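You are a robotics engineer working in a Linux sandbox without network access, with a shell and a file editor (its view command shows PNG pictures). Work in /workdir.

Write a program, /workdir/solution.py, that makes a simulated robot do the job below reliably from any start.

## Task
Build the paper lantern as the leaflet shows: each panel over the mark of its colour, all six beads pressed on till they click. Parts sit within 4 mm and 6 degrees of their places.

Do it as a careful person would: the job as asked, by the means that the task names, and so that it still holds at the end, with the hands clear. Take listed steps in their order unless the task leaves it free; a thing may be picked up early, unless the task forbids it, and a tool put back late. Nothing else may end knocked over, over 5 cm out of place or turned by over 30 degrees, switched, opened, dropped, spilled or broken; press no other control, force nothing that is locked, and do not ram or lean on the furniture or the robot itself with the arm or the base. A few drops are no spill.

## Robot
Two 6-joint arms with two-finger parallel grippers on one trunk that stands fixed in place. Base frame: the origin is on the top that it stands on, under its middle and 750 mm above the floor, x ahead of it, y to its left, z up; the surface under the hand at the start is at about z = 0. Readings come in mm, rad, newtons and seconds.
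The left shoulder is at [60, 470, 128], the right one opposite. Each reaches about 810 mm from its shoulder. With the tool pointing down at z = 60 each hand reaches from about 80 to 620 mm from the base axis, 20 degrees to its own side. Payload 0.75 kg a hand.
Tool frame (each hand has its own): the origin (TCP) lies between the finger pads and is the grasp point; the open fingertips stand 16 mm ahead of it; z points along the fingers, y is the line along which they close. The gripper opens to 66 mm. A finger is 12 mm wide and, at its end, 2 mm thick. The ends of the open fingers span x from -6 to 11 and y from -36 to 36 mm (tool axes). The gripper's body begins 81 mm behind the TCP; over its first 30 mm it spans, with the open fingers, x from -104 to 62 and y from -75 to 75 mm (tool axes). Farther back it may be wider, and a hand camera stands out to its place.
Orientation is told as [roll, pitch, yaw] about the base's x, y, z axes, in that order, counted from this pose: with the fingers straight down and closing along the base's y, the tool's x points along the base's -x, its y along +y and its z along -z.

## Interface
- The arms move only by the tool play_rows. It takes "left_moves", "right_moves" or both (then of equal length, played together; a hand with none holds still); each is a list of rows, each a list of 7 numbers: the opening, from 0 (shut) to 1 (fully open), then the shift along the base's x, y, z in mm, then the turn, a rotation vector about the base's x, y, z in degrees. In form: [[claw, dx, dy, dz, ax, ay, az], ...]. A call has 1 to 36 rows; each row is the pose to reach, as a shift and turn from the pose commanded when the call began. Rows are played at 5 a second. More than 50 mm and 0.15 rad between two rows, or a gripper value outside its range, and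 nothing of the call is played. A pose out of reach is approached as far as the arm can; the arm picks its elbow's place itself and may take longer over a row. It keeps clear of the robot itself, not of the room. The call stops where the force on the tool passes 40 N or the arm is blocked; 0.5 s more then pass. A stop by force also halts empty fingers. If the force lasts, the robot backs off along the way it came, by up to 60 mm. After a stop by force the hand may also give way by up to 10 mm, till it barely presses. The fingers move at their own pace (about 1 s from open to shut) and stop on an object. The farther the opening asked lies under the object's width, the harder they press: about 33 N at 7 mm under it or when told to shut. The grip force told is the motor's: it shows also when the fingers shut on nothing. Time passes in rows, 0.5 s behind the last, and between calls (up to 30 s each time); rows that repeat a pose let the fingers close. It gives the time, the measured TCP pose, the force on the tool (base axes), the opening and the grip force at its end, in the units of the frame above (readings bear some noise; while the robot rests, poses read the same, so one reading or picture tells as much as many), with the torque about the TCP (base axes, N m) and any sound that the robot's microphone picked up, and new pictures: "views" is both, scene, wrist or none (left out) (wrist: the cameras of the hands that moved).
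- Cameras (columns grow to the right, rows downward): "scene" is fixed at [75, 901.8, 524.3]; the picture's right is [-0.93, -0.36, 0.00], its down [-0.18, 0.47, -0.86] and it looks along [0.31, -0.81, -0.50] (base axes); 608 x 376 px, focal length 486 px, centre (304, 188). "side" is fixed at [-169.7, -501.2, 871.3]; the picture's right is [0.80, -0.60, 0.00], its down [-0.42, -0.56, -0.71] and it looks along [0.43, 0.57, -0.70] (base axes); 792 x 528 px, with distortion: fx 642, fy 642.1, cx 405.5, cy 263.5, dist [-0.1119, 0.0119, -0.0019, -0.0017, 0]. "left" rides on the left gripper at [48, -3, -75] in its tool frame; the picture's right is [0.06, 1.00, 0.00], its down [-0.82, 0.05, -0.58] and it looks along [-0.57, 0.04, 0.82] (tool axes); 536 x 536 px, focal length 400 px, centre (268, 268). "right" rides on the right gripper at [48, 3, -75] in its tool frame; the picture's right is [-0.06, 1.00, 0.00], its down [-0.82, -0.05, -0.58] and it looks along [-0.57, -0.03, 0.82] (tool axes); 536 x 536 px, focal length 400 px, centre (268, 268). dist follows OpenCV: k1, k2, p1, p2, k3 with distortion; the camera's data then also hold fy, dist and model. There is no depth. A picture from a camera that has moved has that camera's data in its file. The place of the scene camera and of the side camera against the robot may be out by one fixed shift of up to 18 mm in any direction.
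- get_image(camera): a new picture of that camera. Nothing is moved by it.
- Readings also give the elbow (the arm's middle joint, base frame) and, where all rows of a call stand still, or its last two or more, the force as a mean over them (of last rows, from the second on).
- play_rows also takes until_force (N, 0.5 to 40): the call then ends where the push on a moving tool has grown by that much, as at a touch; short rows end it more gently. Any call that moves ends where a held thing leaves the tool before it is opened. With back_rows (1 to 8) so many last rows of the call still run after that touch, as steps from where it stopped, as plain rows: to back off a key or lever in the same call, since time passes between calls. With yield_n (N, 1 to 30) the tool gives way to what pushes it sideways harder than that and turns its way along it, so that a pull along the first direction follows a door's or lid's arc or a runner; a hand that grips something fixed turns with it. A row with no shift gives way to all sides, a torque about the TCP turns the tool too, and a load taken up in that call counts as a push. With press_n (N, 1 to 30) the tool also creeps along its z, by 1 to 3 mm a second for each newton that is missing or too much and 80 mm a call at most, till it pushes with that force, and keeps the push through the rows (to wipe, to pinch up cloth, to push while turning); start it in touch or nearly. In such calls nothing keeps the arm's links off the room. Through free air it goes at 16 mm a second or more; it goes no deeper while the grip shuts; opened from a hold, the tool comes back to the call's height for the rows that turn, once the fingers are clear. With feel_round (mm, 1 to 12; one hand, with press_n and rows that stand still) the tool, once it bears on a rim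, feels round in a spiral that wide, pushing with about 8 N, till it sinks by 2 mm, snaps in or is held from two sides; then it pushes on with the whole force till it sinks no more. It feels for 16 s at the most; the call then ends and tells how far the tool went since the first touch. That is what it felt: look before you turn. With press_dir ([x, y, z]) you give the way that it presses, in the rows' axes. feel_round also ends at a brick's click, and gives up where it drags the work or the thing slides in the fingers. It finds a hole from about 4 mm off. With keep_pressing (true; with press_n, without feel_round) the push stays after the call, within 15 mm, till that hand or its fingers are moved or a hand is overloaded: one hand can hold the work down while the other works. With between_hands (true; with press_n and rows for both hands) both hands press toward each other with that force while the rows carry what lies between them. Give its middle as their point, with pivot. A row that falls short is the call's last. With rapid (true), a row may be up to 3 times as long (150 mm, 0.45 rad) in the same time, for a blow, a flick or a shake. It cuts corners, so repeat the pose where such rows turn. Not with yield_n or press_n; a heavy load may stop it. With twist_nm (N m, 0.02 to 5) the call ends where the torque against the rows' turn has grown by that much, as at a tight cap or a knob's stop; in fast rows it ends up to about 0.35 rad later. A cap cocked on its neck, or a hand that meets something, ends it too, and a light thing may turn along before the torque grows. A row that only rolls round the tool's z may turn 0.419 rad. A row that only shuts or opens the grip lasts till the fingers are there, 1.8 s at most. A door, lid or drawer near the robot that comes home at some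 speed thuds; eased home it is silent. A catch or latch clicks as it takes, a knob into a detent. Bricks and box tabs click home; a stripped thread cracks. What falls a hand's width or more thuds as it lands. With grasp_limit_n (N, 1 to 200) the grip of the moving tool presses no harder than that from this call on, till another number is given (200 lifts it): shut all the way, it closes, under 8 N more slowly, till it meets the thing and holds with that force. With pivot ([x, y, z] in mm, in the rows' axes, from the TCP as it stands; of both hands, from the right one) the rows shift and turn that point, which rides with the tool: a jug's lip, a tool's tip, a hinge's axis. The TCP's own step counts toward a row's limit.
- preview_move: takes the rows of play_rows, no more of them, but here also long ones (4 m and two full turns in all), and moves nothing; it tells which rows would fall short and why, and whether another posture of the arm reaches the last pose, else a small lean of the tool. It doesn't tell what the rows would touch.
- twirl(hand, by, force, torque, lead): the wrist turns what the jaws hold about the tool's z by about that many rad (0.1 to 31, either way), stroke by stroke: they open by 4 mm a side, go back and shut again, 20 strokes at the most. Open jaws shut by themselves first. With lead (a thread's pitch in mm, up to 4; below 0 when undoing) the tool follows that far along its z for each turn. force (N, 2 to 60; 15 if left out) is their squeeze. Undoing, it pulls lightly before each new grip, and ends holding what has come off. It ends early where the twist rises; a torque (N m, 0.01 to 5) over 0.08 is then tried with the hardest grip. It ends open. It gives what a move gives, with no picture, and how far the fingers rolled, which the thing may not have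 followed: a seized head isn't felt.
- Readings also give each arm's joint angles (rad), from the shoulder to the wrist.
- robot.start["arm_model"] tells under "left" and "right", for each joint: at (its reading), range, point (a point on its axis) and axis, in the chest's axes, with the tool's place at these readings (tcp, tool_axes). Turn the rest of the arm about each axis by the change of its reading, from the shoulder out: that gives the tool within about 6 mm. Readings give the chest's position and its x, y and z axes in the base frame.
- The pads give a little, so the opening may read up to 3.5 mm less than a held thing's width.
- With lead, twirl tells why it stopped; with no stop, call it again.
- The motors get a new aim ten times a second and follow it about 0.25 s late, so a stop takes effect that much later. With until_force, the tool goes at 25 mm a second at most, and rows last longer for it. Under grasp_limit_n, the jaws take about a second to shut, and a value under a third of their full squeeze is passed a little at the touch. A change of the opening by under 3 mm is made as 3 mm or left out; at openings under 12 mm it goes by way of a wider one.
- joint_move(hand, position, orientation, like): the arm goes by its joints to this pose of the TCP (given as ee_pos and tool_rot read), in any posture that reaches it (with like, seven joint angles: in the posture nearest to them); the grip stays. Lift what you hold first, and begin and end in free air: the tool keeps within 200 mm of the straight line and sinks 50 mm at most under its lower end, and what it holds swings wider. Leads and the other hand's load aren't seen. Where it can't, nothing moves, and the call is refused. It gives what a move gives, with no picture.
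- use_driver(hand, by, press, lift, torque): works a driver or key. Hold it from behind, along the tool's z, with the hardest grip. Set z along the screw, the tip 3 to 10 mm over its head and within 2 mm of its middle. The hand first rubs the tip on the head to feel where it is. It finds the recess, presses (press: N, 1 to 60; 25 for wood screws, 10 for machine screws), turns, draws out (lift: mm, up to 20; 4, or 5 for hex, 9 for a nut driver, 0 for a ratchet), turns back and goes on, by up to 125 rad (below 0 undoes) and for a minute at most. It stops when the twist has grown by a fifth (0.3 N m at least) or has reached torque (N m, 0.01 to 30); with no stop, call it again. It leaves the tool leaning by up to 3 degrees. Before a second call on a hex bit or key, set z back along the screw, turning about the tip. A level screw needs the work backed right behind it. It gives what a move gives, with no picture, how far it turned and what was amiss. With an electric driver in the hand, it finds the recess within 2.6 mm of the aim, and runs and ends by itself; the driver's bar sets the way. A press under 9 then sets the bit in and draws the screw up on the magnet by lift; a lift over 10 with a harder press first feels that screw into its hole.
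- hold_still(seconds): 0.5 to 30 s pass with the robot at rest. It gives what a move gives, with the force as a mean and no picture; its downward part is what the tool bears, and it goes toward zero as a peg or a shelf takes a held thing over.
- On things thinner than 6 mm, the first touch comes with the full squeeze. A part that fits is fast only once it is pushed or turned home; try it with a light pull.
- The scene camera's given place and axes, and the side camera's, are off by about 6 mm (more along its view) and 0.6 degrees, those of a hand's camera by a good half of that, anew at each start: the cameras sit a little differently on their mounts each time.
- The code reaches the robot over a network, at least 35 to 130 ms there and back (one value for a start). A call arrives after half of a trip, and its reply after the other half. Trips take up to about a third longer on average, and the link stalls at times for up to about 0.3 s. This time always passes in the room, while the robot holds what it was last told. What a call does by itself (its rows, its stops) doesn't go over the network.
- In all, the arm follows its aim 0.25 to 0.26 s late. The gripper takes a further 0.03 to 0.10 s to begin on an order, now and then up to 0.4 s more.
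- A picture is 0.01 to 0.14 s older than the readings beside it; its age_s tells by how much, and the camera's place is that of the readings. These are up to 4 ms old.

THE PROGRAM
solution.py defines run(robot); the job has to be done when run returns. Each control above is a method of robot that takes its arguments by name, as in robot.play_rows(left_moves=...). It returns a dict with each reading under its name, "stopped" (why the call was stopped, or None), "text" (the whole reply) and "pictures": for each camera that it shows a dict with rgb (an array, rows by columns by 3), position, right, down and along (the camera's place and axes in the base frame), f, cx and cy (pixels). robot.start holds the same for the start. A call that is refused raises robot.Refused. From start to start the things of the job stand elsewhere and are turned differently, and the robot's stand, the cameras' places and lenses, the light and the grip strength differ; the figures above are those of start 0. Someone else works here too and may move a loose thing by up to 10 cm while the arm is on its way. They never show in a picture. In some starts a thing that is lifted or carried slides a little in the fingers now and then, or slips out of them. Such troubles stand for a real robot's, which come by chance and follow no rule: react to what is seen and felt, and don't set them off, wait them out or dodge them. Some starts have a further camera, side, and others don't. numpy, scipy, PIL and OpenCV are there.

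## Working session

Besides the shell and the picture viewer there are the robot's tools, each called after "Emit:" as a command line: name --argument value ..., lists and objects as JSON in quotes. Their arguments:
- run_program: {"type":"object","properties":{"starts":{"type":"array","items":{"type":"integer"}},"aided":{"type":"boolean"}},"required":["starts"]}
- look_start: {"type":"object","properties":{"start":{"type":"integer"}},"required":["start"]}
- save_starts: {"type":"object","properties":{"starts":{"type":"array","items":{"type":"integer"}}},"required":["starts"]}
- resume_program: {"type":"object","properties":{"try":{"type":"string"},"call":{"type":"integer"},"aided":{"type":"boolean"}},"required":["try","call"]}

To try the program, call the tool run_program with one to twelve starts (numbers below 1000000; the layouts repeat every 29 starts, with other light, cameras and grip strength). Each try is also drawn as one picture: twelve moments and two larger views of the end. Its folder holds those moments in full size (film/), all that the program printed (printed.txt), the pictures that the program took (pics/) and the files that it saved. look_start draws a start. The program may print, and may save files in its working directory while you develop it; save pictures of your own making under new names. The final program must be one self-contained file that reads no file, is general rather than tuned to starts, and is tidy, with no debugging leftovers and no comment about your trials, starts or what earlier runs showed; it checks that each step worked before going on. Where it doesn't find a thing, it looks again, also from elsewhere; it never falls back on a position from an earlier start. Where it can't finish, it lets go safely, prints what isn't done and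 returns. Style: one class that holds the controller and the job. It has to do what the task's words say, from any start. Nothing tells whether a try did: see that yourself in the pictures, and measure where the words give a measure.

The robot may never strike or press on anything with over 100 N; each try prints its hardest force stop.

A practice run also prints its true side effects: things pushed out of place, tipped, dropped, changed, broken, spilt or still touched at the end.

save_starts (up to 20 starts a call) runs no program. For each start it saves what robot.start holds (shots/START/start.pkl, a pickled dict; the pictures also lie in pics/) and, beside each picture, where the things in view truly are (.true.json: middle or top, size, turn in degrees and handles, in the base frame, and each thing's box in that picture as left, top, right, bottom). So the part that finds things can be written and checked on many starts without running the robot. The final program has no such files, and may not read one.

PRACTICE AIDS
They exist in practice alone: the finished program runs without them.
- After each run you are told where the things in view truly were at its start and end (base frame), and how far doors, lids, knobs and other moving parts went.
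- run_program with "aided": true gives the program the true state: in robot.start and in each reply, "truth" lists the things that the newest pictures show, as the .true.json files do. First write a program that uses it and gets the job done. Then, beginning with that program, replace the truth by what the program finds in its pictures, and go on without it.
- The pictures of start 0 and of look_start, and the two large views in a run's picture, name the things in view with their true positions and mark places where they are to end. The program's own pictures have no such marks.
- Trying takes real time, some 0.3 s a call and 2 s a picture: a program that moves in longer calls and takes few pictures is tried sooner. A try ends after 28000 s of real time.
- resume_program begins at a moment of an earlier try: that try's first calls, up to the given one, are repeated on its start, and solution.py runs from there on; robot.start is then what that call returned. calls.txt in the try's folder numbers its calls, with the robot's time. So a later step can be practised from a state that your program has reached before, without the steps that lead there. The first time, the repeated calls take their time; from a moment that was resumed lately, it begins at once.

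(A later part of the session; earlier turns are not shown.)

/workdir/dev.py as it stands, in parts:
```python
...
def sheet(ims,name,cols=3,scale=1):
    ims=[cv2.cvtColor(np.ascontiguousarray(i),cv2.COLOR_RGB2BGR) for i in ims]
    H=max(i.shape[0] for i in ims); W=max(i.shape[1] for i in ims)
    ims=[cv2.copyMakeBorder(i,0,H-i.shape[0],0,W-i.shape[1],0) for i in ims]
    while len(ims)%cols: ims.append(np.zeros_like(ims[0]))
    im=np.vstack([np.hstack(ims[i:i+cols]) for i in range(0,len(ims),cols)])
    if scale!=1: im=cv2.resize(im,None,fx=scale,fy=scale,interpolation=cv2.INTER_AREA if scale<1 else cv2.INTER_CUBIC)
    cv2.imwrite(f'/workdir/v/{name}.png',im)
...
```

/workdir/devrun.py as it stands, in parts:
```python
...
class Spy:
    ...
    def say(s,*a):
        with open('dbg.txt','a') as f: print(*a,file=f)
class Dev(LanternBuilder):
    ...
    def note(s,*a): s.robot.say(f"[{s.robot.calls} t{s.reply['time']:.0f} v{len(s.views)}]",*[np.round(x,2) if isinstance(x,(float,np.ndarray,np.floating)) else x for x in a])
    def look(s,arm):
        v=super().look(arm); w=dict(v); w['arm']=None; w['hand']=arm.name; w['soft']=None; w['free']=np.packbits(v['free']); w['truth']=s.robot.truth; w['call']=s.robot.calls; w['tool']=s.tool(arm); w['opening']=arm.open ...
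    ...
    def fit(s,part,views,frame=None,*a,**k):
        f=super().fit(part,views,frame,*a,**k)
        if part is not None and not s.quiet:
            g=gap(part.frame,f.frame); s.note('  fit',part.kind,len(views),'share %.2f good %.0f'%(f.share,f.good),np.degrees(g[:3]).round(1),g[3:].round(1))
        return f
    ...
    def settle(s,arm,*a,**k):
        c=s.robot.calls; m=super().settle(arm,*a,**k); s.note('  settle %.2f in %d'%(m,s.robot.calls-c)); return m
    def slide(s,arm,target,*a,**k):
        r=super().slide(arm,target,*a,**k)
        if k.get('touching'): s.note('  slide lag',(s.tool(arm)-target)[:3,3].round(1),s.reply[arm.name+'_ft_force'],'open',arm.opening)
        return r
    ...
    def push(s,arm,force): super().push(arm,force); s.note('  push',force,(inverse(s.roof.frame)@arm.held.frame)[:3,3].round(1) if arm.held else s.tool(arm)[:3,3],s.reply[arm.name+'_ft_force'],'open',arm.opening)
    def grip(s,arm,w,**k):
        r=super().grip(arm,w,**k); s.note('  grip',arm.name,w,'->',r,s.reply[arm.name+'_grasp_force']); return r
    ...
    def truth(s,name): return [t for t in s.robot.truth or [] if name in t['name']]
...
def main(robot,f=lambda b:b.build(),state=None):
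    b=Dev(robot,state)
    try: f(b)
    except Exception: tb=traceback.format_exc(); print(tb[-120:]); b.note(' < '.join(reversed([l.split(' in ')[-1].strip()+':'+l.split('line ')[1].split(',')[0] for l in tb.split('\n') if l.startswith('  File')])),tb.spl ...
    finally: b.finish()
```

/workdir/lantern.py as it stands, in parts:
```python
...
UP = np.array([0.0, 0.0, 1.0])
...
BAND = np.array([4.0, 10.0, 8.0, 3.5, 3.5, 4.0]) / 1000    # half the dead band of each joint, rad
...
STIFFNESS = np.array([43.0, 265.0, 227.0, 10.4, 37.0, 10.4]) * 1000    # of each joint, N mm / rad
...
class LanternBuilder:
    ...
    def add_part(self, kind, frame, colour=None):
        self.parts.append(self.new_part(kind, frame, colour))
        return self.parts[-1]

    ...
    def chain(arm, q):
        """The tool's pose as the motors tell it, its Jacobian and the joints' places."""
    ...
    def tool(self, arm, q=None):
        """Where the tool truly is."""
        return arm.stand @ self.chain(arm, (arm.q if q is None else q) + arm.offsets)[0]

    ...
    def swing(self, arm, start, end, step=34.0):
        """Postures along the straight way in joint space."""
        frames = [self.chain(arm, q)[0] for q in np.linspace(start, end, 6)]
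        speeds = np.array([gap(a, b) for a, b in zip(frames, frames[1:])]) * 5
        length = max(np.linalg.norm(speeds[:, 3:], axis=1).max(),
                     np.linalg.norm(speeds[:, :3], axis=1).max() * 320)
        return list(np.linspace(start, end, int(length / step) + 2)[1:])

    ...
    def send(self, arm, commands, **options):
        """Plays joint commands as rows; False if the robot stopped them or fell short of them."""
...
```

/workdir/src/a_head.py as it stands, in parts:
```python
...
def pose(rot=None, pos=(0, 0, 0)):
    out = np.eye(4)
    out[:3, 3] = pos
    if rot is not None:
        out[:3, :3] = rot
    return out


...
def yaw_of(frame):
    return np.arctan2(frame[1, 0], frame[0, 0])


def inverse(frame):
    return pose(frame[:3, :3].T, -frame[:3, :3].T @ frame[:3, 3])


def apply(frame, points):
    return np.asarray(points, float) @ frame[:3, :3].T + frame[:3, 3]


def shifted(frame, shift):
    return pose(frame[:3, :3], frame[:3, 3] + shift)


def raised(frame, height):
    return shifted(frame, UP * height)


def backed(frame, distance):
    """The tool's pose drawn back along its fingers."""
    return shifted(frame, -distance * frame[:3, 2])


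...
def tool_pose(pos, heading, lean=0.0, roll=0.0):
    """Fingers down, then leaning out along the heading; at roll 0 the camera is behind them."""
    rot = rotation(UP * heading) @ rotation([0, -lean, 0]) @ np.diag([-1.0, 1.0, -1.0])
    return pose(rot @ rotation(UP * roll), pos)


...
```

Emit:
resume_program --try "027_start2" --call 362 --aided true

```text
start 2: the program ran to its end; ended at 615 s after 7 calls; force stops 0; side effects: none; picture: runs/029_start2/film.png
truly, at the start (base frame, mm): lantern base middle [285.0, 129.0, 20.0], turned -83.0 degrees; bamboo post middle [470.0, 455.0, 90.0], turned -90.0 degrees; bamboo post middle [470.0, 380.0, 90.0], turned -90.0 degrees; bamboo post middle [470.0, 305.0, 90.0], turned -90.0 degrees; bamboo post middle [410.0, 455.0, 90.0], turned -90.0 degrees; bamboo post middle [410.0, 380.0, 90.0], turned -90.0 degrees; bamboo post middle [410.0, 305.0, 90.0], turned -90.0 degrees; battery candle middle [215.0, 424.0, 42.0], turned 81.0 degrees; lantern roof middle [184.0, -151.0, 30.0], turned -151.0 degrees; red lantern panel middle [469.0, -110.0, 84.0], turned -87.0 degrees; yellow lantern panel middle [423.0, -113.0, 84.0], turned -87.0 degrees; green lantern panel middle [377.0, -115.0, 84.0], turned -87.0 degrees; red lantern panel middle [429.0, -202.0, 84.0], turned -87.0 degrees; yellow lantern panel middle [383.0, -205.0, 84.0], turned -87.0 degrees; green lantern panel middle [475.0, -200.0, 84.0], turned -87.0 degrees; gold bead middle [272.0, 344.0, 18.0], turned -105.0 degrees
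truly, at the end (base frame, mm): lantern base middle [285.0, 126.0, 20.0], turned -85.0 degrees; bamboo post middle [279.0, 206.0, 90.0], turned -142.0 degrees; bamboo post middle [353.0, 171.0, 90.0], turned -136.0 degrees; bamboo post middle [368.0, 83.0, 95.0], turned -130.0 degrees; bamboo post middle [212.0, 159.0, 90.0], turned -155.0 degrees; bamboo post middle [219.0, 77.0, 90.0], turned -135.0 degrees; bamboo post middle [300.0, 35.0, 95.0], turned -145.0 degrees; battery candle middle [285.0, 126.0, 66.0], turned -48.0 degrees; lantern roof middle [288.0, 122.0, 176.0], turned -145.0 degrees; red lantern panel middle [469.0, -110.0, 84.0], turned -87.0 degrees; yellow lantern panel middle [423.0, -113.0, 84.0], turned -87.0 degrees; green lantern panel middle [377.0, -115.0, 84.0], turned -87.0 degrees; red lantern panel middle [429.0, -202.0, 84.0], turned -87.0 degrees; yellow lantern panel middle [383.0, -205.0, 84.0], turned -87.0 degrees; green lantern panel middle [475.0, -200.0, 84.0], turned -87.0 degrees; gold bead middle [294.0, 41.0, 174.0], turned -123.0 degrees
```

```bash
cd /workdir; cat runs/029*/dbg.txt | cut -c1-260; ls runs/029*/pics | grep png | tr '\n' ' '
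```

```text
start [358.3, 99.7, 179.9] [-0.004, 0.023, -0.923] [0.4, -0.9, 0.4] 15.5 [('base', [285.0, 129.0, 20.0], 0), ('post', [359.0, 95.0, 91.0], 1), ('roof', [284.0, 128.0, 175.0], 0)]
open [358.6, 100.0, 180.0] [-0.002, 0.023, -0.921] [-2.2, 3.4, -2.6] 29.4 [('base', [285.0, 127.0, 20.0], 0), ('post', [356.0, 92.0, 92.0], 3), ('roof', [280.0, 126.0, 175.0], 1)]
up [357.5, 100.7, 189.4] [-0.003, 0.029, -0.922] [-3.9, 4.2, -3.9] 29.6 [('base', [285.0, 126.0, 20.0], 0), ('post', [355.0, 91.0, 101.0], 3), ('roof', [278.0, 126.0, 179.0], 4)]
up [357.3, 100.8, 201.7] [-0.005, 0.026, -0.921] [-4.7, 5.3, -4.6] 29.6 [('base', [285.0, 126.0, 20.0], 0), ('post', [357.0, 92.0, 114.0], 4), ('roof', [278.0, 128.0, 190.0], 6)]
up [357.0, 100.8, 214.5] [-0.005, 0.021, -0.923] [-5.5, 6.2, -3.2] 29.6 [('base', [285.0, 126.0, 20.0], 0), ('post', [367.0, 85.0, 102.0], 9), ('roof', [283.0, 126.0, 180.0], 4)]
up [357.5, 100.5, 227.9] [-0.005, 0.017, -0.923] [-5.6, 7.1, -3.6] 29.6 [('base', [285.0, 126.0, 20.0], 0), ('post', [368.0, 83.0, 95.0], 7), ('roof', [288.0, 122.0, 176.0], 1)]
up [357.6, 100.4, 238.3] [-0.005, 0.017, -0.923] [-6.3, 7.4, -3.8] 29.6 [('base', [285.0, 126.0, 20.0], 0), ('post', [368.0, 83.0, 95.0], 7), ('roof', [288.0, 122.0, 176.0], 1)]
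410_left.png 411_left.png 411_scene.png 412_left.png 412_scene.png 413_left.png 413_scene.png 414_left.png 414_scene.png 415_left.png 415_scene.png 416_left.png 416_scene.png 
```

```bash
cd /workdir; python3 - <<'E'
from dev import *
P='runs/029_start2/pics/'
r=lambda n:cv2.imread(P+n+'.png')[...,::-1]
a=[cv2.resize(r(f'{n}_left')[130:300,180:350],None,fx=2.4,fy=2.4,interpolation=cv2.INTER_CUBIC) for n in (410,411,413)]
b=[cv2.resize(r(f'{n}_scene')[90:230,240:380],(408,408),interpolation=cv2.INTER_CUBIC) for n in (411,413,414)]
sheet(a+b,'a',3)
E
```

```text
(no output)
```

View /workdir/v/a.png

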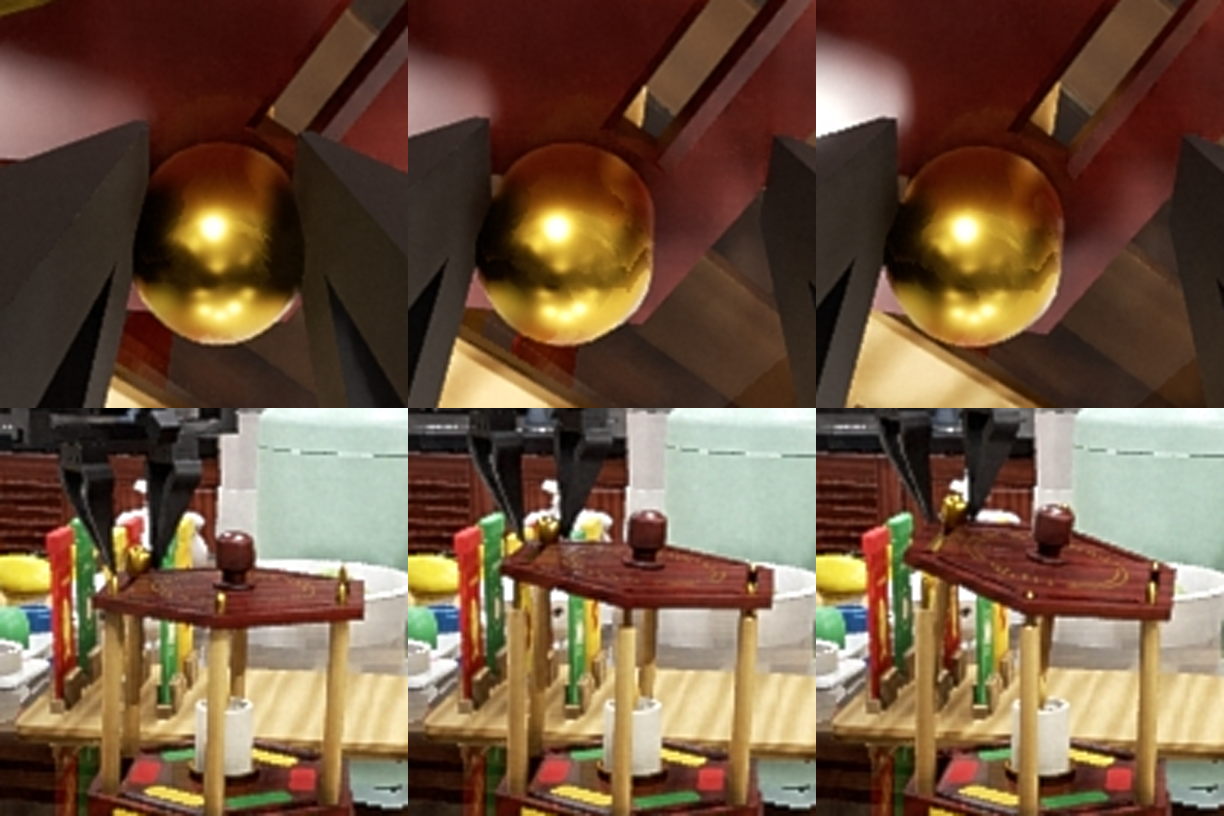

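```bash
cd /workdir; cat > solution.py <<'E'
import sys; sys.path.insert(0,'/workdir')
from devrun import *
def job(b):
    L=b.left; L.command=L.q+L.sag; L.lead=np.zeros(6); L.claw=0; b.quiet=True
    T=b.tool(L); bead=b.add_part('bead',pose(None,apply(T,(0,0,16))-5*UP))
    def where(tag=None):
        v=b.look(L); T=b.tool(L)
        fits=[b.fit(bead,[v],shifted(bead.frame,T[:3,:3]@(0,y,0)),(14,8,4,2),(.02,.02,.02,5,5,5)) for y in (0,-4,4)]
        f=max(fits,key=lambda f:f.good); p=apply(inverse(T),f.frame[:3,3])
        if tag: b.note(tag,p.round(1),'share %.2f'%f.share,'open',L.opening,[t['centre'] for t in b.truth('roof')+b.truth('base')])
        return p,f.frame
    def press(force,claw):
        torque=b.chain(L,L.q)[1][3:].T@-UP; rest=L.q+L.sag
        c=[rest+torque*force*s/STIFFNESS+np.sign(torque)*BAND*min(1,3*s) for s in (.3,.6,1,1)]
        b.send(L,c); L.claw=claw/66; b.send(L,c[-1:]*4); b.note('   pressed',b.tool(L)[:3,3].round(1),b.reply['left_ft_force'])
        b.send(L,b.swing(L,L.command,L.q+L.sag,10.)+[L.q+L.sag]); L.lead=np.zeros(6)
    bead.frame=where('start')[1]
    b.grip(L,22); where('open22')
    b.grip(L,0,grasp_limit_n=8); where('soft shut')
    b.grip(L,22); where('open22')
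    b.grip(L,0,grasp_limit_n=200); where('shut')
    press(10,24); where('press+open')
    b.grip(L,30); where('open30')
    b.slide(L,raised(b.tool(L),8)); where('up8')
def run(robot): main(robot,job,'027_start2/s09.pkl')
E
```

```text
(no output)
```

Emit:
resume_program --try "027_start2" --call 362 --aided true

```text
start 2: the program ran to its end; ended at 624 s after 17 calls; force stops 0; side effects: none; picture: runs/030_start2/film.png
truly, at the start (base frame, mm): lantern base middle [285.0, 129.0, 20.0], turned -83.0 degrees; bamboo post middle [470.0, 455.0, 90.0], turned -90.0 degrees; bamboo post middle [470.0, 380.0, 90.0], turned -90.0 degrees; bamboo post middle [470.0, 305.0, 90.0], turned -90.0 degrees; bamboo post middle [410.0, 455.0, 90.0], turned -90.0 degrees; bamboo post middle [410.0, 380.0, 90.0], turned -90.0 degrees; bamboo post middle [410.0, 305.0, 90.0], turned -90.0 degrees; battery candle middle [215.0, 424.0, 42.0], turned 81.0 degrees; lantern roof middle [184.0, -151.0, 30.0], turned -151.0 degrees; red lantern panel middle [469.0, -110.0, 84.0], turned -87.0 degrees; yellow lantern panel middle [423.0, -113.0, 84.0], turned -87.0 degrees; green lantern panel middle [377.0, -115.0, 84.0], turned -87.0 degrees; red lantern panel middle [429.0, -202.0, 84.0], turned -87.0 degrees; yellow lantern panel middle [383.0, -205.0, 84.0], turned -87.0 degrees; green lantern panel middle [475.0, -200.0, 84.0], turned -87.0 degrees; gold bead middle [272.0, 344.0, 18.0], turned -105.0 degrees
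truly, at the end (base frame, mm): lantern base middle [285.0, 128.0, 20.0], turned -84.0 degrees; bamboo post middle [276.0, 210.0, 90.0], turned -142.0 degrees; bamboo post middle [352.0, 177.0, 90.0], turned -128.0 degrees; bamboo post middle [360.0, 96.0, 90.0], turned -130.0 degrees; bamboo post middle [211.0, 161.0, 90.0], turned -157.0 degrees; bamboo post middle [220.0, 80.0, 90.0], turned -143.0 degrees; bamboo post middle [295.0, 47.0, 90.0], turned -144.0 degrees; battery candle middle [286.0, 128.0, 66.0], turned -47.0 degrees; lantern roof middle [285.0, 128.0, 174.0], turned -144.0 degrees; red lantern panel middle [469.0, -110.0, 84.0], turned -87.0 degrees; yellow lantern panel middle [423.0, -113.0, 84.0], turned -87.0 degrees; green lantern panel middle [377.0, -115.0, 84.0], turned -87.0 degrees; red lantern panel middle [429.0, -202.0, 84.0], turned -87.0 degrees; yellow lantern panel middle [383.0, -205.0, 84.0], turned -87.0 degrees; green lantern panel middle [475.0, -200.0, 84.0], turned -87.0 degrees; gold bead middle [295.0, 47.0, 170.0], turned -121.0 degrees
```

```bash
cd /workdir; grep -v " grip" runs/030*/dbg.txt | cut -c1-200
```

```text
[331 t609 v1] start [-2.4 -0.5 19.6] share 0.51 open 15.5 [[284.0, 128.0, 175.0], [285.0, 129.0, 20.0]]
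[333 t611 v2] open22 [-2.2 -3.  19.2] share 0.65 open 21.4 [[282.0, 127.0, 175.0], [285.0, 128.0, 20.0]]
[335 t613 v3] soft shut [-2.  -0.4 19. ] share 0.53 open 15.5 [[284.0, 128.0, 175.0], [285.0, 128.0, 20.0]]
[337 t614 v4] open22 [-2.3 -3.3 19.1] share 0.53 open 21.6 [[282.0, 127.0, 175.0], [285.0, 128.0, 20.0]]
[339 t616 v5] shut [-2.4 -0.4 19.3] share 0.54 open 15.5 [[283.0, 128.0, 175.0], [285.0, 128.0, 20.0]]
[341 t620 v5]    pressed [360.8  96.8 179.2] [2.0, -3.3, 2.1]
[343 t621 v6] press+open [-2.5  1.1 18.6] share 0.47 open 23.5 [[285.0, 128.0, 174.0], [285.0, 128.0, 20.0]]
[345 t622 v7] open30 [-2.5  1.1 19.4] share 0.51 open 29.6 [[285.0, 128.0, 174.0], [285.0, 128.0, 20.0]]
[347 t624 v8] up8 [-3.6  1.2 26.5] share 0.49 open 29.6 [[285.0, 128.0, 174.0], [285.0, 128.0, 20.0]]
[347 t624 v8] CHECKPOINT end
```

```bash
cd /workdir; cat > solution.py <<'E'
import sys; sys.path.insert(0,'/workdir')
from devrun import *
def job(b):
    L=b.left; L.command=L.q+L.sag; L.lead=np.zeros(6); L.claw=0; b.quiet=True; say=b.note; b.note=lambda *a:None
    T0=b.tool(L); bead=b.add_part('bead',pose(None,apply(T0,(-2,0,19.4)))); rng=np.random.default_rng(1)
    def where():
        v=b.look(L); T=b.tool(L)
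        fits=[b.fit(bead,[v],shifted(bead.frame,T[:3,:3]@(0,y,0)),(14,8,4,2),(.02,.02,.02,5,5,5)) for y in (0,-4,4)]
        f=max(fits,key=lambda f:f.good); return apply(inverse(T),f.frame[:3,3]),f.frame[:3,3]
    def press(force,claw):
        torque=b.chain(L,L.q)[1][3:].T@-UP; rest=L.q+L.sag
        c=[rest+torque*force*s/STIFFNESS+np.sign(torque)*BAND*min(1,3*s) for s in (.3,.6,1,1)]
        b.send(L,c); L.claw=claw/66; b.send(L,c[-1:]*4); r=(b.tool(L)[2,3].round(1),b.reply['left_ft_force'][2])
        b.send(L,b.swing(L,L.command,L.q+L.sag,10.)+[L.q+L.sag]); L.lead=np.zeros(6); return r
    press(10,24); b.grip(L,30); z=bead.frame[2,3]; head=yaw_of(T0)+np.pi
    for k in range(40):
        b.slide(L,raised(b.tool(L),14)); c=where()[1]; bead.frame=pose(None,(*c[:2],z))
        h=rng.choice([3.,5.,7.]); dx=rng.uniform(-2.5,2.5); F=rng.choice([0,28,28])
        T=backed(tool_pose(bead.frame[:3,3]+h*UP,head+rng.uniform(-.6,.6)),16)@pose(None,(dx,0,0))
        b.settle(L,raised(T,12),-UP,within=1.,tries=3); b.slide(L,T,step=6.,touching=True)
        w0=b.grip(L,0)
        if F: b.push(L,F)
        w1=L.opening; p0,c0=where(); b.grip(L,24); p1,c1=where(); line=[k,'h',h,'F',F,w0,w1,p0.round(1),'dy %.1f'%(p1[1]-p0[1]),'moved %.1f'%np.linalg.norm((c1-c0)[:2])]
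        for _ in range(3):
            if abs(p1[1]-p0[1])<2.6: break
            b.grip(L,0); r=press(12,24); p1,c1=where(); line+=['STUCK',r,'dy %.1f'%(p1[1]-p0[1])]
        b.grip(L,30); say(*line,[t['centre'] for t in b.truth('roof')])
def run(robot): main(robot,job,'027_start2/s09.pkl')
E
```

```text
(no output)
```

Emit:
resume_program --try "027_start2" --call 362 --aided true

```text
start 2: the program crashed; ended at 1510 s after 749 calls; force stops 0; side effects: pl roof is still touched; picture: runs/031_start2/film.png
truly, at the start (base frame, mm): lantern base middle [285.0, 129.0, 20.0], turned -83.0 degrees; bamboo post middle [470.0, 455.0, 90.0], turned -90.0 degrees; bamboo post middle [470.0, 380.0, 90.0], turned -90.0 degrees; bamboo post middle [470.0, 305.0, 90.0], turned -90.0 degrees; bamboo post middle [410.0, 455.0, 90.0], turned -90.0 degrees; bamboo post middle [410.0, 380.0, 90.0], turned -90.0 degrees; bamboo post middle [410.0, 305.0, 90.0], turned -90.0 degrees; battery candle middle [215.0, 424.0, 42.0], turned 81.0 degrees; lantern roof middle [184.0, -151.0, 30.0], turned -151.0 degrees; red lantern panel middle [469.0, -110.0, 84.0], turned -87.0 degrees; yellow lantern panel middle [423.0, -113.0, 84.0], turned -87.0 degrees; green lantern panel middle [377.0, -115.0, 84.0], turned -87.0 degrees; red lantern panel middle [429.0, -202.0, 84.0], turned -87.0 degrees; yellow lantern panel middle [383.0, -205.0, 84.0], turned -87.0 degrees; green lantern panel middle [475.0, -200.0, 84.0], turned -87.0 degrees; gold bead middle [272.0, 344.0, 18.0], turned -105.0 degrees
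truly, at the end (base frame, mm): lantern base middle [285.0, 127.0, 20.0], turned -85.0 degrees; bamboo post middle [278.0, 209.0, 90.0], turned -140.0 degrees; bamboo post middle [353.0, 176.0, 90.0], turned -134.0 degrees; bamboo post middle [360.0, 94.0, 90.0], turned -87.0 degrees; bamboo post middle [211.0, 162.0, 90.0], turned -155.0 degrees; bamboo post middle [218.0, 80.0, 90.0], turned -155.0 degrees; bamboo post middle [294.0, 46.0, 90.0], turned -133.0 degrees; battery candle middle [285.0, 126.0, 66.0], turned -48.0 degrees; lantern roof middle [286.0, 128.0, 174.0], turned -145.0 degrees; red lantern panel middle [469.0, -110.0, 84.0], turned -87.0 degrees; yellow lantern panel middle [423.0, -113.0, 84.0], turned -87.0 degrees; green lantern panel middle [377.0, -115.0, 84.0], turned -87.0 degrees; red lantern panel middle [429.0, -202.0, 84.0], turned -87.0 degrees; yellow lantern panel middle [383.0, -205.0, 84.0], turned -87.0 degrees; green lantern panel middle [475.0, -200.0, 84.0], turned -87.0 degrees; gold bead middle [295.0, 47.0, 170.0], turned -110.0 degrees
Traceback (most recent call last):
  File "solution.py", line 28, in run
    def run(robot): main(robot,job,'027_start2/s09.pkl')
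                    ~~~~^^^^^^^^^^^^^^^^^^^^^^^^^^^^^^^^
  File "/workdir/devrun.py", line 88, in main
    finally: b.finish()
             ~~~~~~~~^^
  File "/workdir/devrun.py", line 82, in finish
    s.mark('end'); pickle.dump(s.views,open('views.pkl','wb'))
    ~~~~~~^^^^^^^
  File "/workdir/devrun.py", line 80, in mark
    pickle.dump({k:v for k,v in s.__dict__.items() if k not in('robot','views')},open(name+'.pkl','wb'))
    ~~~~~~~~~~~^^^^^^^^^^^^^^^^^^^^^^^^^^^^^^^^^^^^^^^^^^^^^^^^^^^^^^^^^^^^^^^^^^^^^^^^^^^^^^^^^^^^^^^^^
AttributeError: Can't get local object 'job.<locals>.<lambda>'
```

```bash
cd /workdir; cut -d']' -f2- runs/031*/dbg.txt | sed 's/np.float64//; s/\.0//g' | cut -c1-150
```

```text
 0 h 5 F 28 16.8 16.8 [-0.6 -1.  20.3] dy 0.9 moved 0.8 [[285, 129, 174]]
 1 h 7 F 28 16 16 [ 2.5 -0.7 21. ] dy 3.4 moved 3.1 STUCK ((176.3), 9.9) dy 2.9 STUCK (np.float64(176.2), 13.7) dy 4 STUCK (np.float64(176.1), 12.9) d
 2 h 3 F 28 16 16 [ 1.  -0.7 22.4] dy 2.6 moved 2.7 [[285, 129, 174]]
 3 h 3 F 0 16 16 [-1.3 -1.  21.9] dy 0.9 moved 1 [[285, 129, 174]]
 4 h 7 F 0 16 16 [ 0.6 -0.8 23. ] dy 3.2 moved 2.8 STUCK ((176), 7.3) dy 2.9 STUCK (np.float64(176.1), 13.9) dy 3.9 STUCK (np.float64(176.3), 12.8) dy
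 5 h 3 F 28 15.5 15.5 [ 2.1 -0.7 19.5] dy -4 moved 3.7 STUCK ((176), 8.1) dy 3 STUCK (np.float64(176.7), 3.4) dy 2.7 STUCK (np.float64(176), 14.1) dy 
 6 h 7 F 0 16.8 16.8 [ 2.9 -1.1 21.8] dy 2.2 moved 1.7 [[285, 129, 174]]
 7 h 3 F 0 16.8 16.8 [-1.1 -0.9 21.1] dy 2.2 moved 1.9 [[285, 129, 174]]
 8 h 7 F 28 16 15.8 [-0.5 -0.8 20. ] dy -3.1 moved 4.3 STUCK ((179.1), 1.7) dy 2.1 [[284, 127, 174]]
 9 h 7 F 0 16.8 16.8 [ 1.6 -1.  24.2] dy 1.3 moved 1.2 [[284, 127, 174]]
 10 h 5 F 28 16 16 [ 2.6 -1.1 23.3] dy 2.9 moved 2.8 STUCK ((175.7), 11.2) dy 3 STUCK (np.float64(176.3), 2.9) dy 4.2 STUCK (np.float64(176.4), 3.4) d
 11 h 5 F 28 16.6 16.6 [-0.1 -0.7 21.1] dy 2.6 moved 4.1 STUCK ((176), 10.9) dy 3.2 STUCK (np.float64(176), 16.2) dy 3.1 STUCK (np.float64(175.6), 16.
 12 h 5 F 0 16.8 16.8 [-0.1 -0.9 23.7] dy 0.6 moved 0.7 [[285, 127, 174]]
 13 h 5 F 0 16 16 [-2.1 -0.7 23.2] dy 3.1 moved 2.7 STUCK ((182.1), 2.2) dy 3.7 STUCK (np.float64(179.4), 1.2) dy 2.2 [[284, 127, 174]]
 14 h 3 F 28 14.7 14.7 [ 2.1 -0.9 16.6] dy 0.7 moved 0.4 [[285, 127, 174]]
 15 h 5 F 28 16 16 [ 0.8 -0.7 22.3] dy 3.2 moved 2.8 STUCK ((176.1), 7.9) dy 3.6 STUCK (np.float64(175.9), 17.1) dy 4 STUCK (np.float64(175.9), 13.7) 
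 16 h 3 F 0 15.3 15.3 [-3.6 -0.9 19.3] dy 1 moved 0.8 [[284, 127, 174]]
 17 h 7 F 28 16 16 [ 0.4 -0.5 22.9] dy 3 moved 2.8 STUCK ((176.3), 8) dy 2 [[284, 128, 174]]
 18 h 5 F 0 16 16 [ 3.8 -0.8 19.6] dy 0.7 moved 2.1 [[285, 127, 174]]
 19 h 7 F 28 16.4 16 [-2.7 -0.3 20.3] dy 3.4 moved 3.3 STUCK ((180.2), 1.7) dy 3.4 STUCK (np.float64(176.2), 15) dy 3.7 STUCK (np.float64(176.3), 14.4
 20 h 5 F 0 15.8 15.8 [ 3.8 -1.1 20.6] dy 4 moved 3.2 STUCK ((175.4), 13.2) dy 4.4 STUCK (np.float64(175.9), 15.6) dy 4.1 STUCK (np.float64(176.3), 14
 21 h 3 F 28 16.8 16.8 [-0.9 -0.8 20.6] dy 3 moved 3.1 STUCK ((176.1), 9.4) dy 3.6 STUCK (np.float64(176.3), 13.4) dy 4.7 STUCK (np.float64(176.4), 13
 22 h 5 F 0 16.2 16.2 [-1.1 -0.9 22.7] dy 3.3 moved 3 STUCK ((176.3), 7.6) dy 3.5 STUCK (np.float64(175.9), 11) dy 4.2 STUCK (np.float64(176.3), 11.1)
 23 h 7 F 28 16 16 [ 5.  -0.8 19.4] dy 3.3 moved 2.8 STUCK ((175.6), 14.6) dy 3.3 STUCK (np.float64(175.9), 14.4) dy 3.8 STUCK (np.float64(175.6), 17)
 24 h 5 F 28 15.8 16 [-0.1 -0.8 22.1] dy 3.4 moved 3 STUCK ((176), 7.6) dy 2.7 STUCK (np.float64(176.6), 1.9) dy 3.9 STUCK (np.float64(176.4), 12.4) d
 25 h 7 F 0 16.6 16.6 [-1.4 -0.8 25.3] dy 2 moved 1.6 [[285, 127, 174]]
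 26 h 7 F 28 16 16 [-1.  -0.7 25.2] dy 3.1 moved 2.8 STUCK ((185.1), 0.3) dy 3.5 STUCK (np.float64(176.3), 9.8) dy 3.9 STUCK (np.float64(176.8), 0.9) 
 27 h 3 F 0 16.8 16.8 [-0.7 -0.8 20.8] dy 0.1 moved 0.6 [[285, 127, 174]]
 28 h 7 F 28 16 16 [ 2.2 -0.8 23.3] dy 3.5 moved 3.5 STUCK ((176.1), 7.3) dy 3.3 STUCK (np.float64(176.6), 1.5) dy 4 STUCK (np.float64(178.2), 1.8) dy
 29 h 5 F 0 16.8 16.8 [ 1.6 -1.  23.4] dy 1.1 moved 1 [[285, 127, 174]]
 30 h 3 F 28 16.8 16.8 [ 1.6 -0.9 17.7] dy 1.1 moved 1.3 [[284, 127, 174]]
 31 h 5 F 0 16.8 16.8 [ 2.9 -1.  21.3] dy 0.8 moved 0.6 [[284, 127, 174]]
 32 h 5 F 0 16.8 16.8 [ 0.3 -0.9 23.8] dy 2.9 moved 2.8 STUCK ((182.8), 1) dy 3 STUCK (np.float64(176.4), 7.5) dy 2.9 STUCK (np.float64(176.4), 12.1) 
 33 h 3 F 28 16.8 16.8 [ 0.1 -0.9 17.9] dy 2.7 moved 2.3 STUCK ((176), 12.8) dy 2.7 STUCK (np.float64(176.1), 18.4) dy 3 STUCK (np.float64(176.2), 13.
 34 h 7 F 28 16 16 [-1.1 -0.5 24.2] dy 3.2 moved 2.6 STUCK ((176.2), 10) dy 3.6 STUCK (np.float64(176.3), 12.1) dy 3.8 STUCK (np.float64(176.2), 12.2)
 35 h 3 F 28 16.4 15.3 [ 1.1 -0.8 17.8] dy 2.7 moved 2.1 STUCK ((176.2), 9.7) dy 3.2 STUCK (np.float64(176.1), 13.7) dy 3.9 STUCK (np.float64(176), 13
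 36 h 7 F 28 16 16 [ 2.6 -0.6 23.8] dy 3.1 moved 2.4 STUCK ((176.2), 9.4) dy 3.4 STUCK (np.float64(176.3), 12.7) dy 3.9 STUCK (np.float64(176.3), 14) 
 37 h 3 F 0 16.8 16.8 [ 1.2 -0.8 18.2] dy 0.3 moved 0.4 [[284, 127, 174]]
 38 h 3 F 28 16 16 [ 2.1 -0.9 21. ] dy 0.6 moved 0.4 [[284, 127, 174]]
 39 h 3 F 28 15.8 15.8 [ 0.1 -0.9 19.2] dy 3.2 moved 3.3 STUCK ((176), 12.4) dy 2.2 [[286, 128, 174]]
```

```bash
cd /workdir; ls; wc -l src/*.py; cat solution.py | head -60
```

```text
__pycache__
build.py
cal1.py
cal2.py
cal3.py
dev.py
devrun.py
fake.py
lantern.py
o1.txt
o2.txt
pics
runs
shots
solution.py
src
src_v1
start0
t1.py
t2.py
t3.py
t4.py
t5.py
t6.py
t7.py
t8.py
t9.py
tr.py
v
  234 src/a_head.py
  404 src/b_vision.py
  488 src/c_control.py
  113 src/d_find.py
  213 src/e_hand.py
  221 src/f_job.py
    4 src/z_tail.py
 1677 total
import sys; sys.path.insert(0,'/workdir')
from devrun import *
def job(b):
    L=b.left; L.command=L.q+L.sag; L.lead=np.zeros(6); L.claw=0; b.quiet=True; say=b.note; b.note=lambda *a:None
    T0=b.tool(L); bead=b.add_part('bead',pose(None,apply(T0,(-2,0,19.4)))); rng=np.random.default_rng(1)
    def where():
        v=b.look(L); T=b.tool(L)
        fits=[b.fit(bead,[v],shifted(bead.frame,T[:3,:3]@(0,y,0)),(14,8,4,2),(.02,.02,.02,5,5,5)) for y in (0,-4,4)]
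        f=max(fits,key=lambda f:f.good); return apply(inverse(T),f.frame[:3,3]),f.frame[:3,3]
    def press(force,claw):
        torque=b.chain(L,L.q)[1][3:].T@-UP; rest=L.q+L.sag
        c=[rest+torque*force*s/STIFFNESS+np.sign(torque)*BAND*min(1,3*s) for s in (.3,.6,1,1)]
        b.send(L,c); L.claw=claw/66; b.send(L,c[-1:]*4); r=(b.tool(L)[2,3].round(1),b.reply['left_ft_force'][2])
        b.send(L,b.swing(L,L.command,L.q+L.sag,10.)+[L.q+L.sag]); L.lead=np.zeros(6); return r
    press(10,24); b.grip(L,30); z=bead.frame[2,3]; head=yaw_of(T0)+np.pi
    for k in range(40):
        b.slide(L,raised(b.tool(L),14)); c=where()[1]; bead.frame=pose(None,(*c[:2],z))
        h=rng.choice([3.,5.,7.]); dx=rng.uniform(-2.5,2.5); F=rng.choice([0,28,28])
        T=backed(tool_pose(bead.frame[:3,3]+h*UP,head+rng.uniform(-.6,.6)),16)@pose(None,(dx,0,0))
        b.settle(L,raised(T,12),-UP,within=1.,tries=3); b.slide(L,T,step=6.,touching=True)
        w0=b.grip(L,0)
        if F: b.push(L,F)
        w1=L.opening; p0,c0=where(); b.grip(L,24); p1,c1=where(); line=[k,'h',h,'F',F,w0,w1,p0.round(1),'dy %.1f'%(p1[1]-p0[1]),'moved %.1f'%np.linalg.norm((c1-c0)[:2])]
        for _ in range(3):
            if abs(p1[1]-p0[1])<2.6: break
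            b.grip(L,0); r=press(12,24); p1,c1=where(); line+=['STUCK',r,'dy %.1f'%(p1[1]-p0[1])]
        b.grip(L,30); say(*line,[t['centre'] for t in b.truth('roof')])
def run(robot): main(robot,job,'027_start2/s09.pkl')
```

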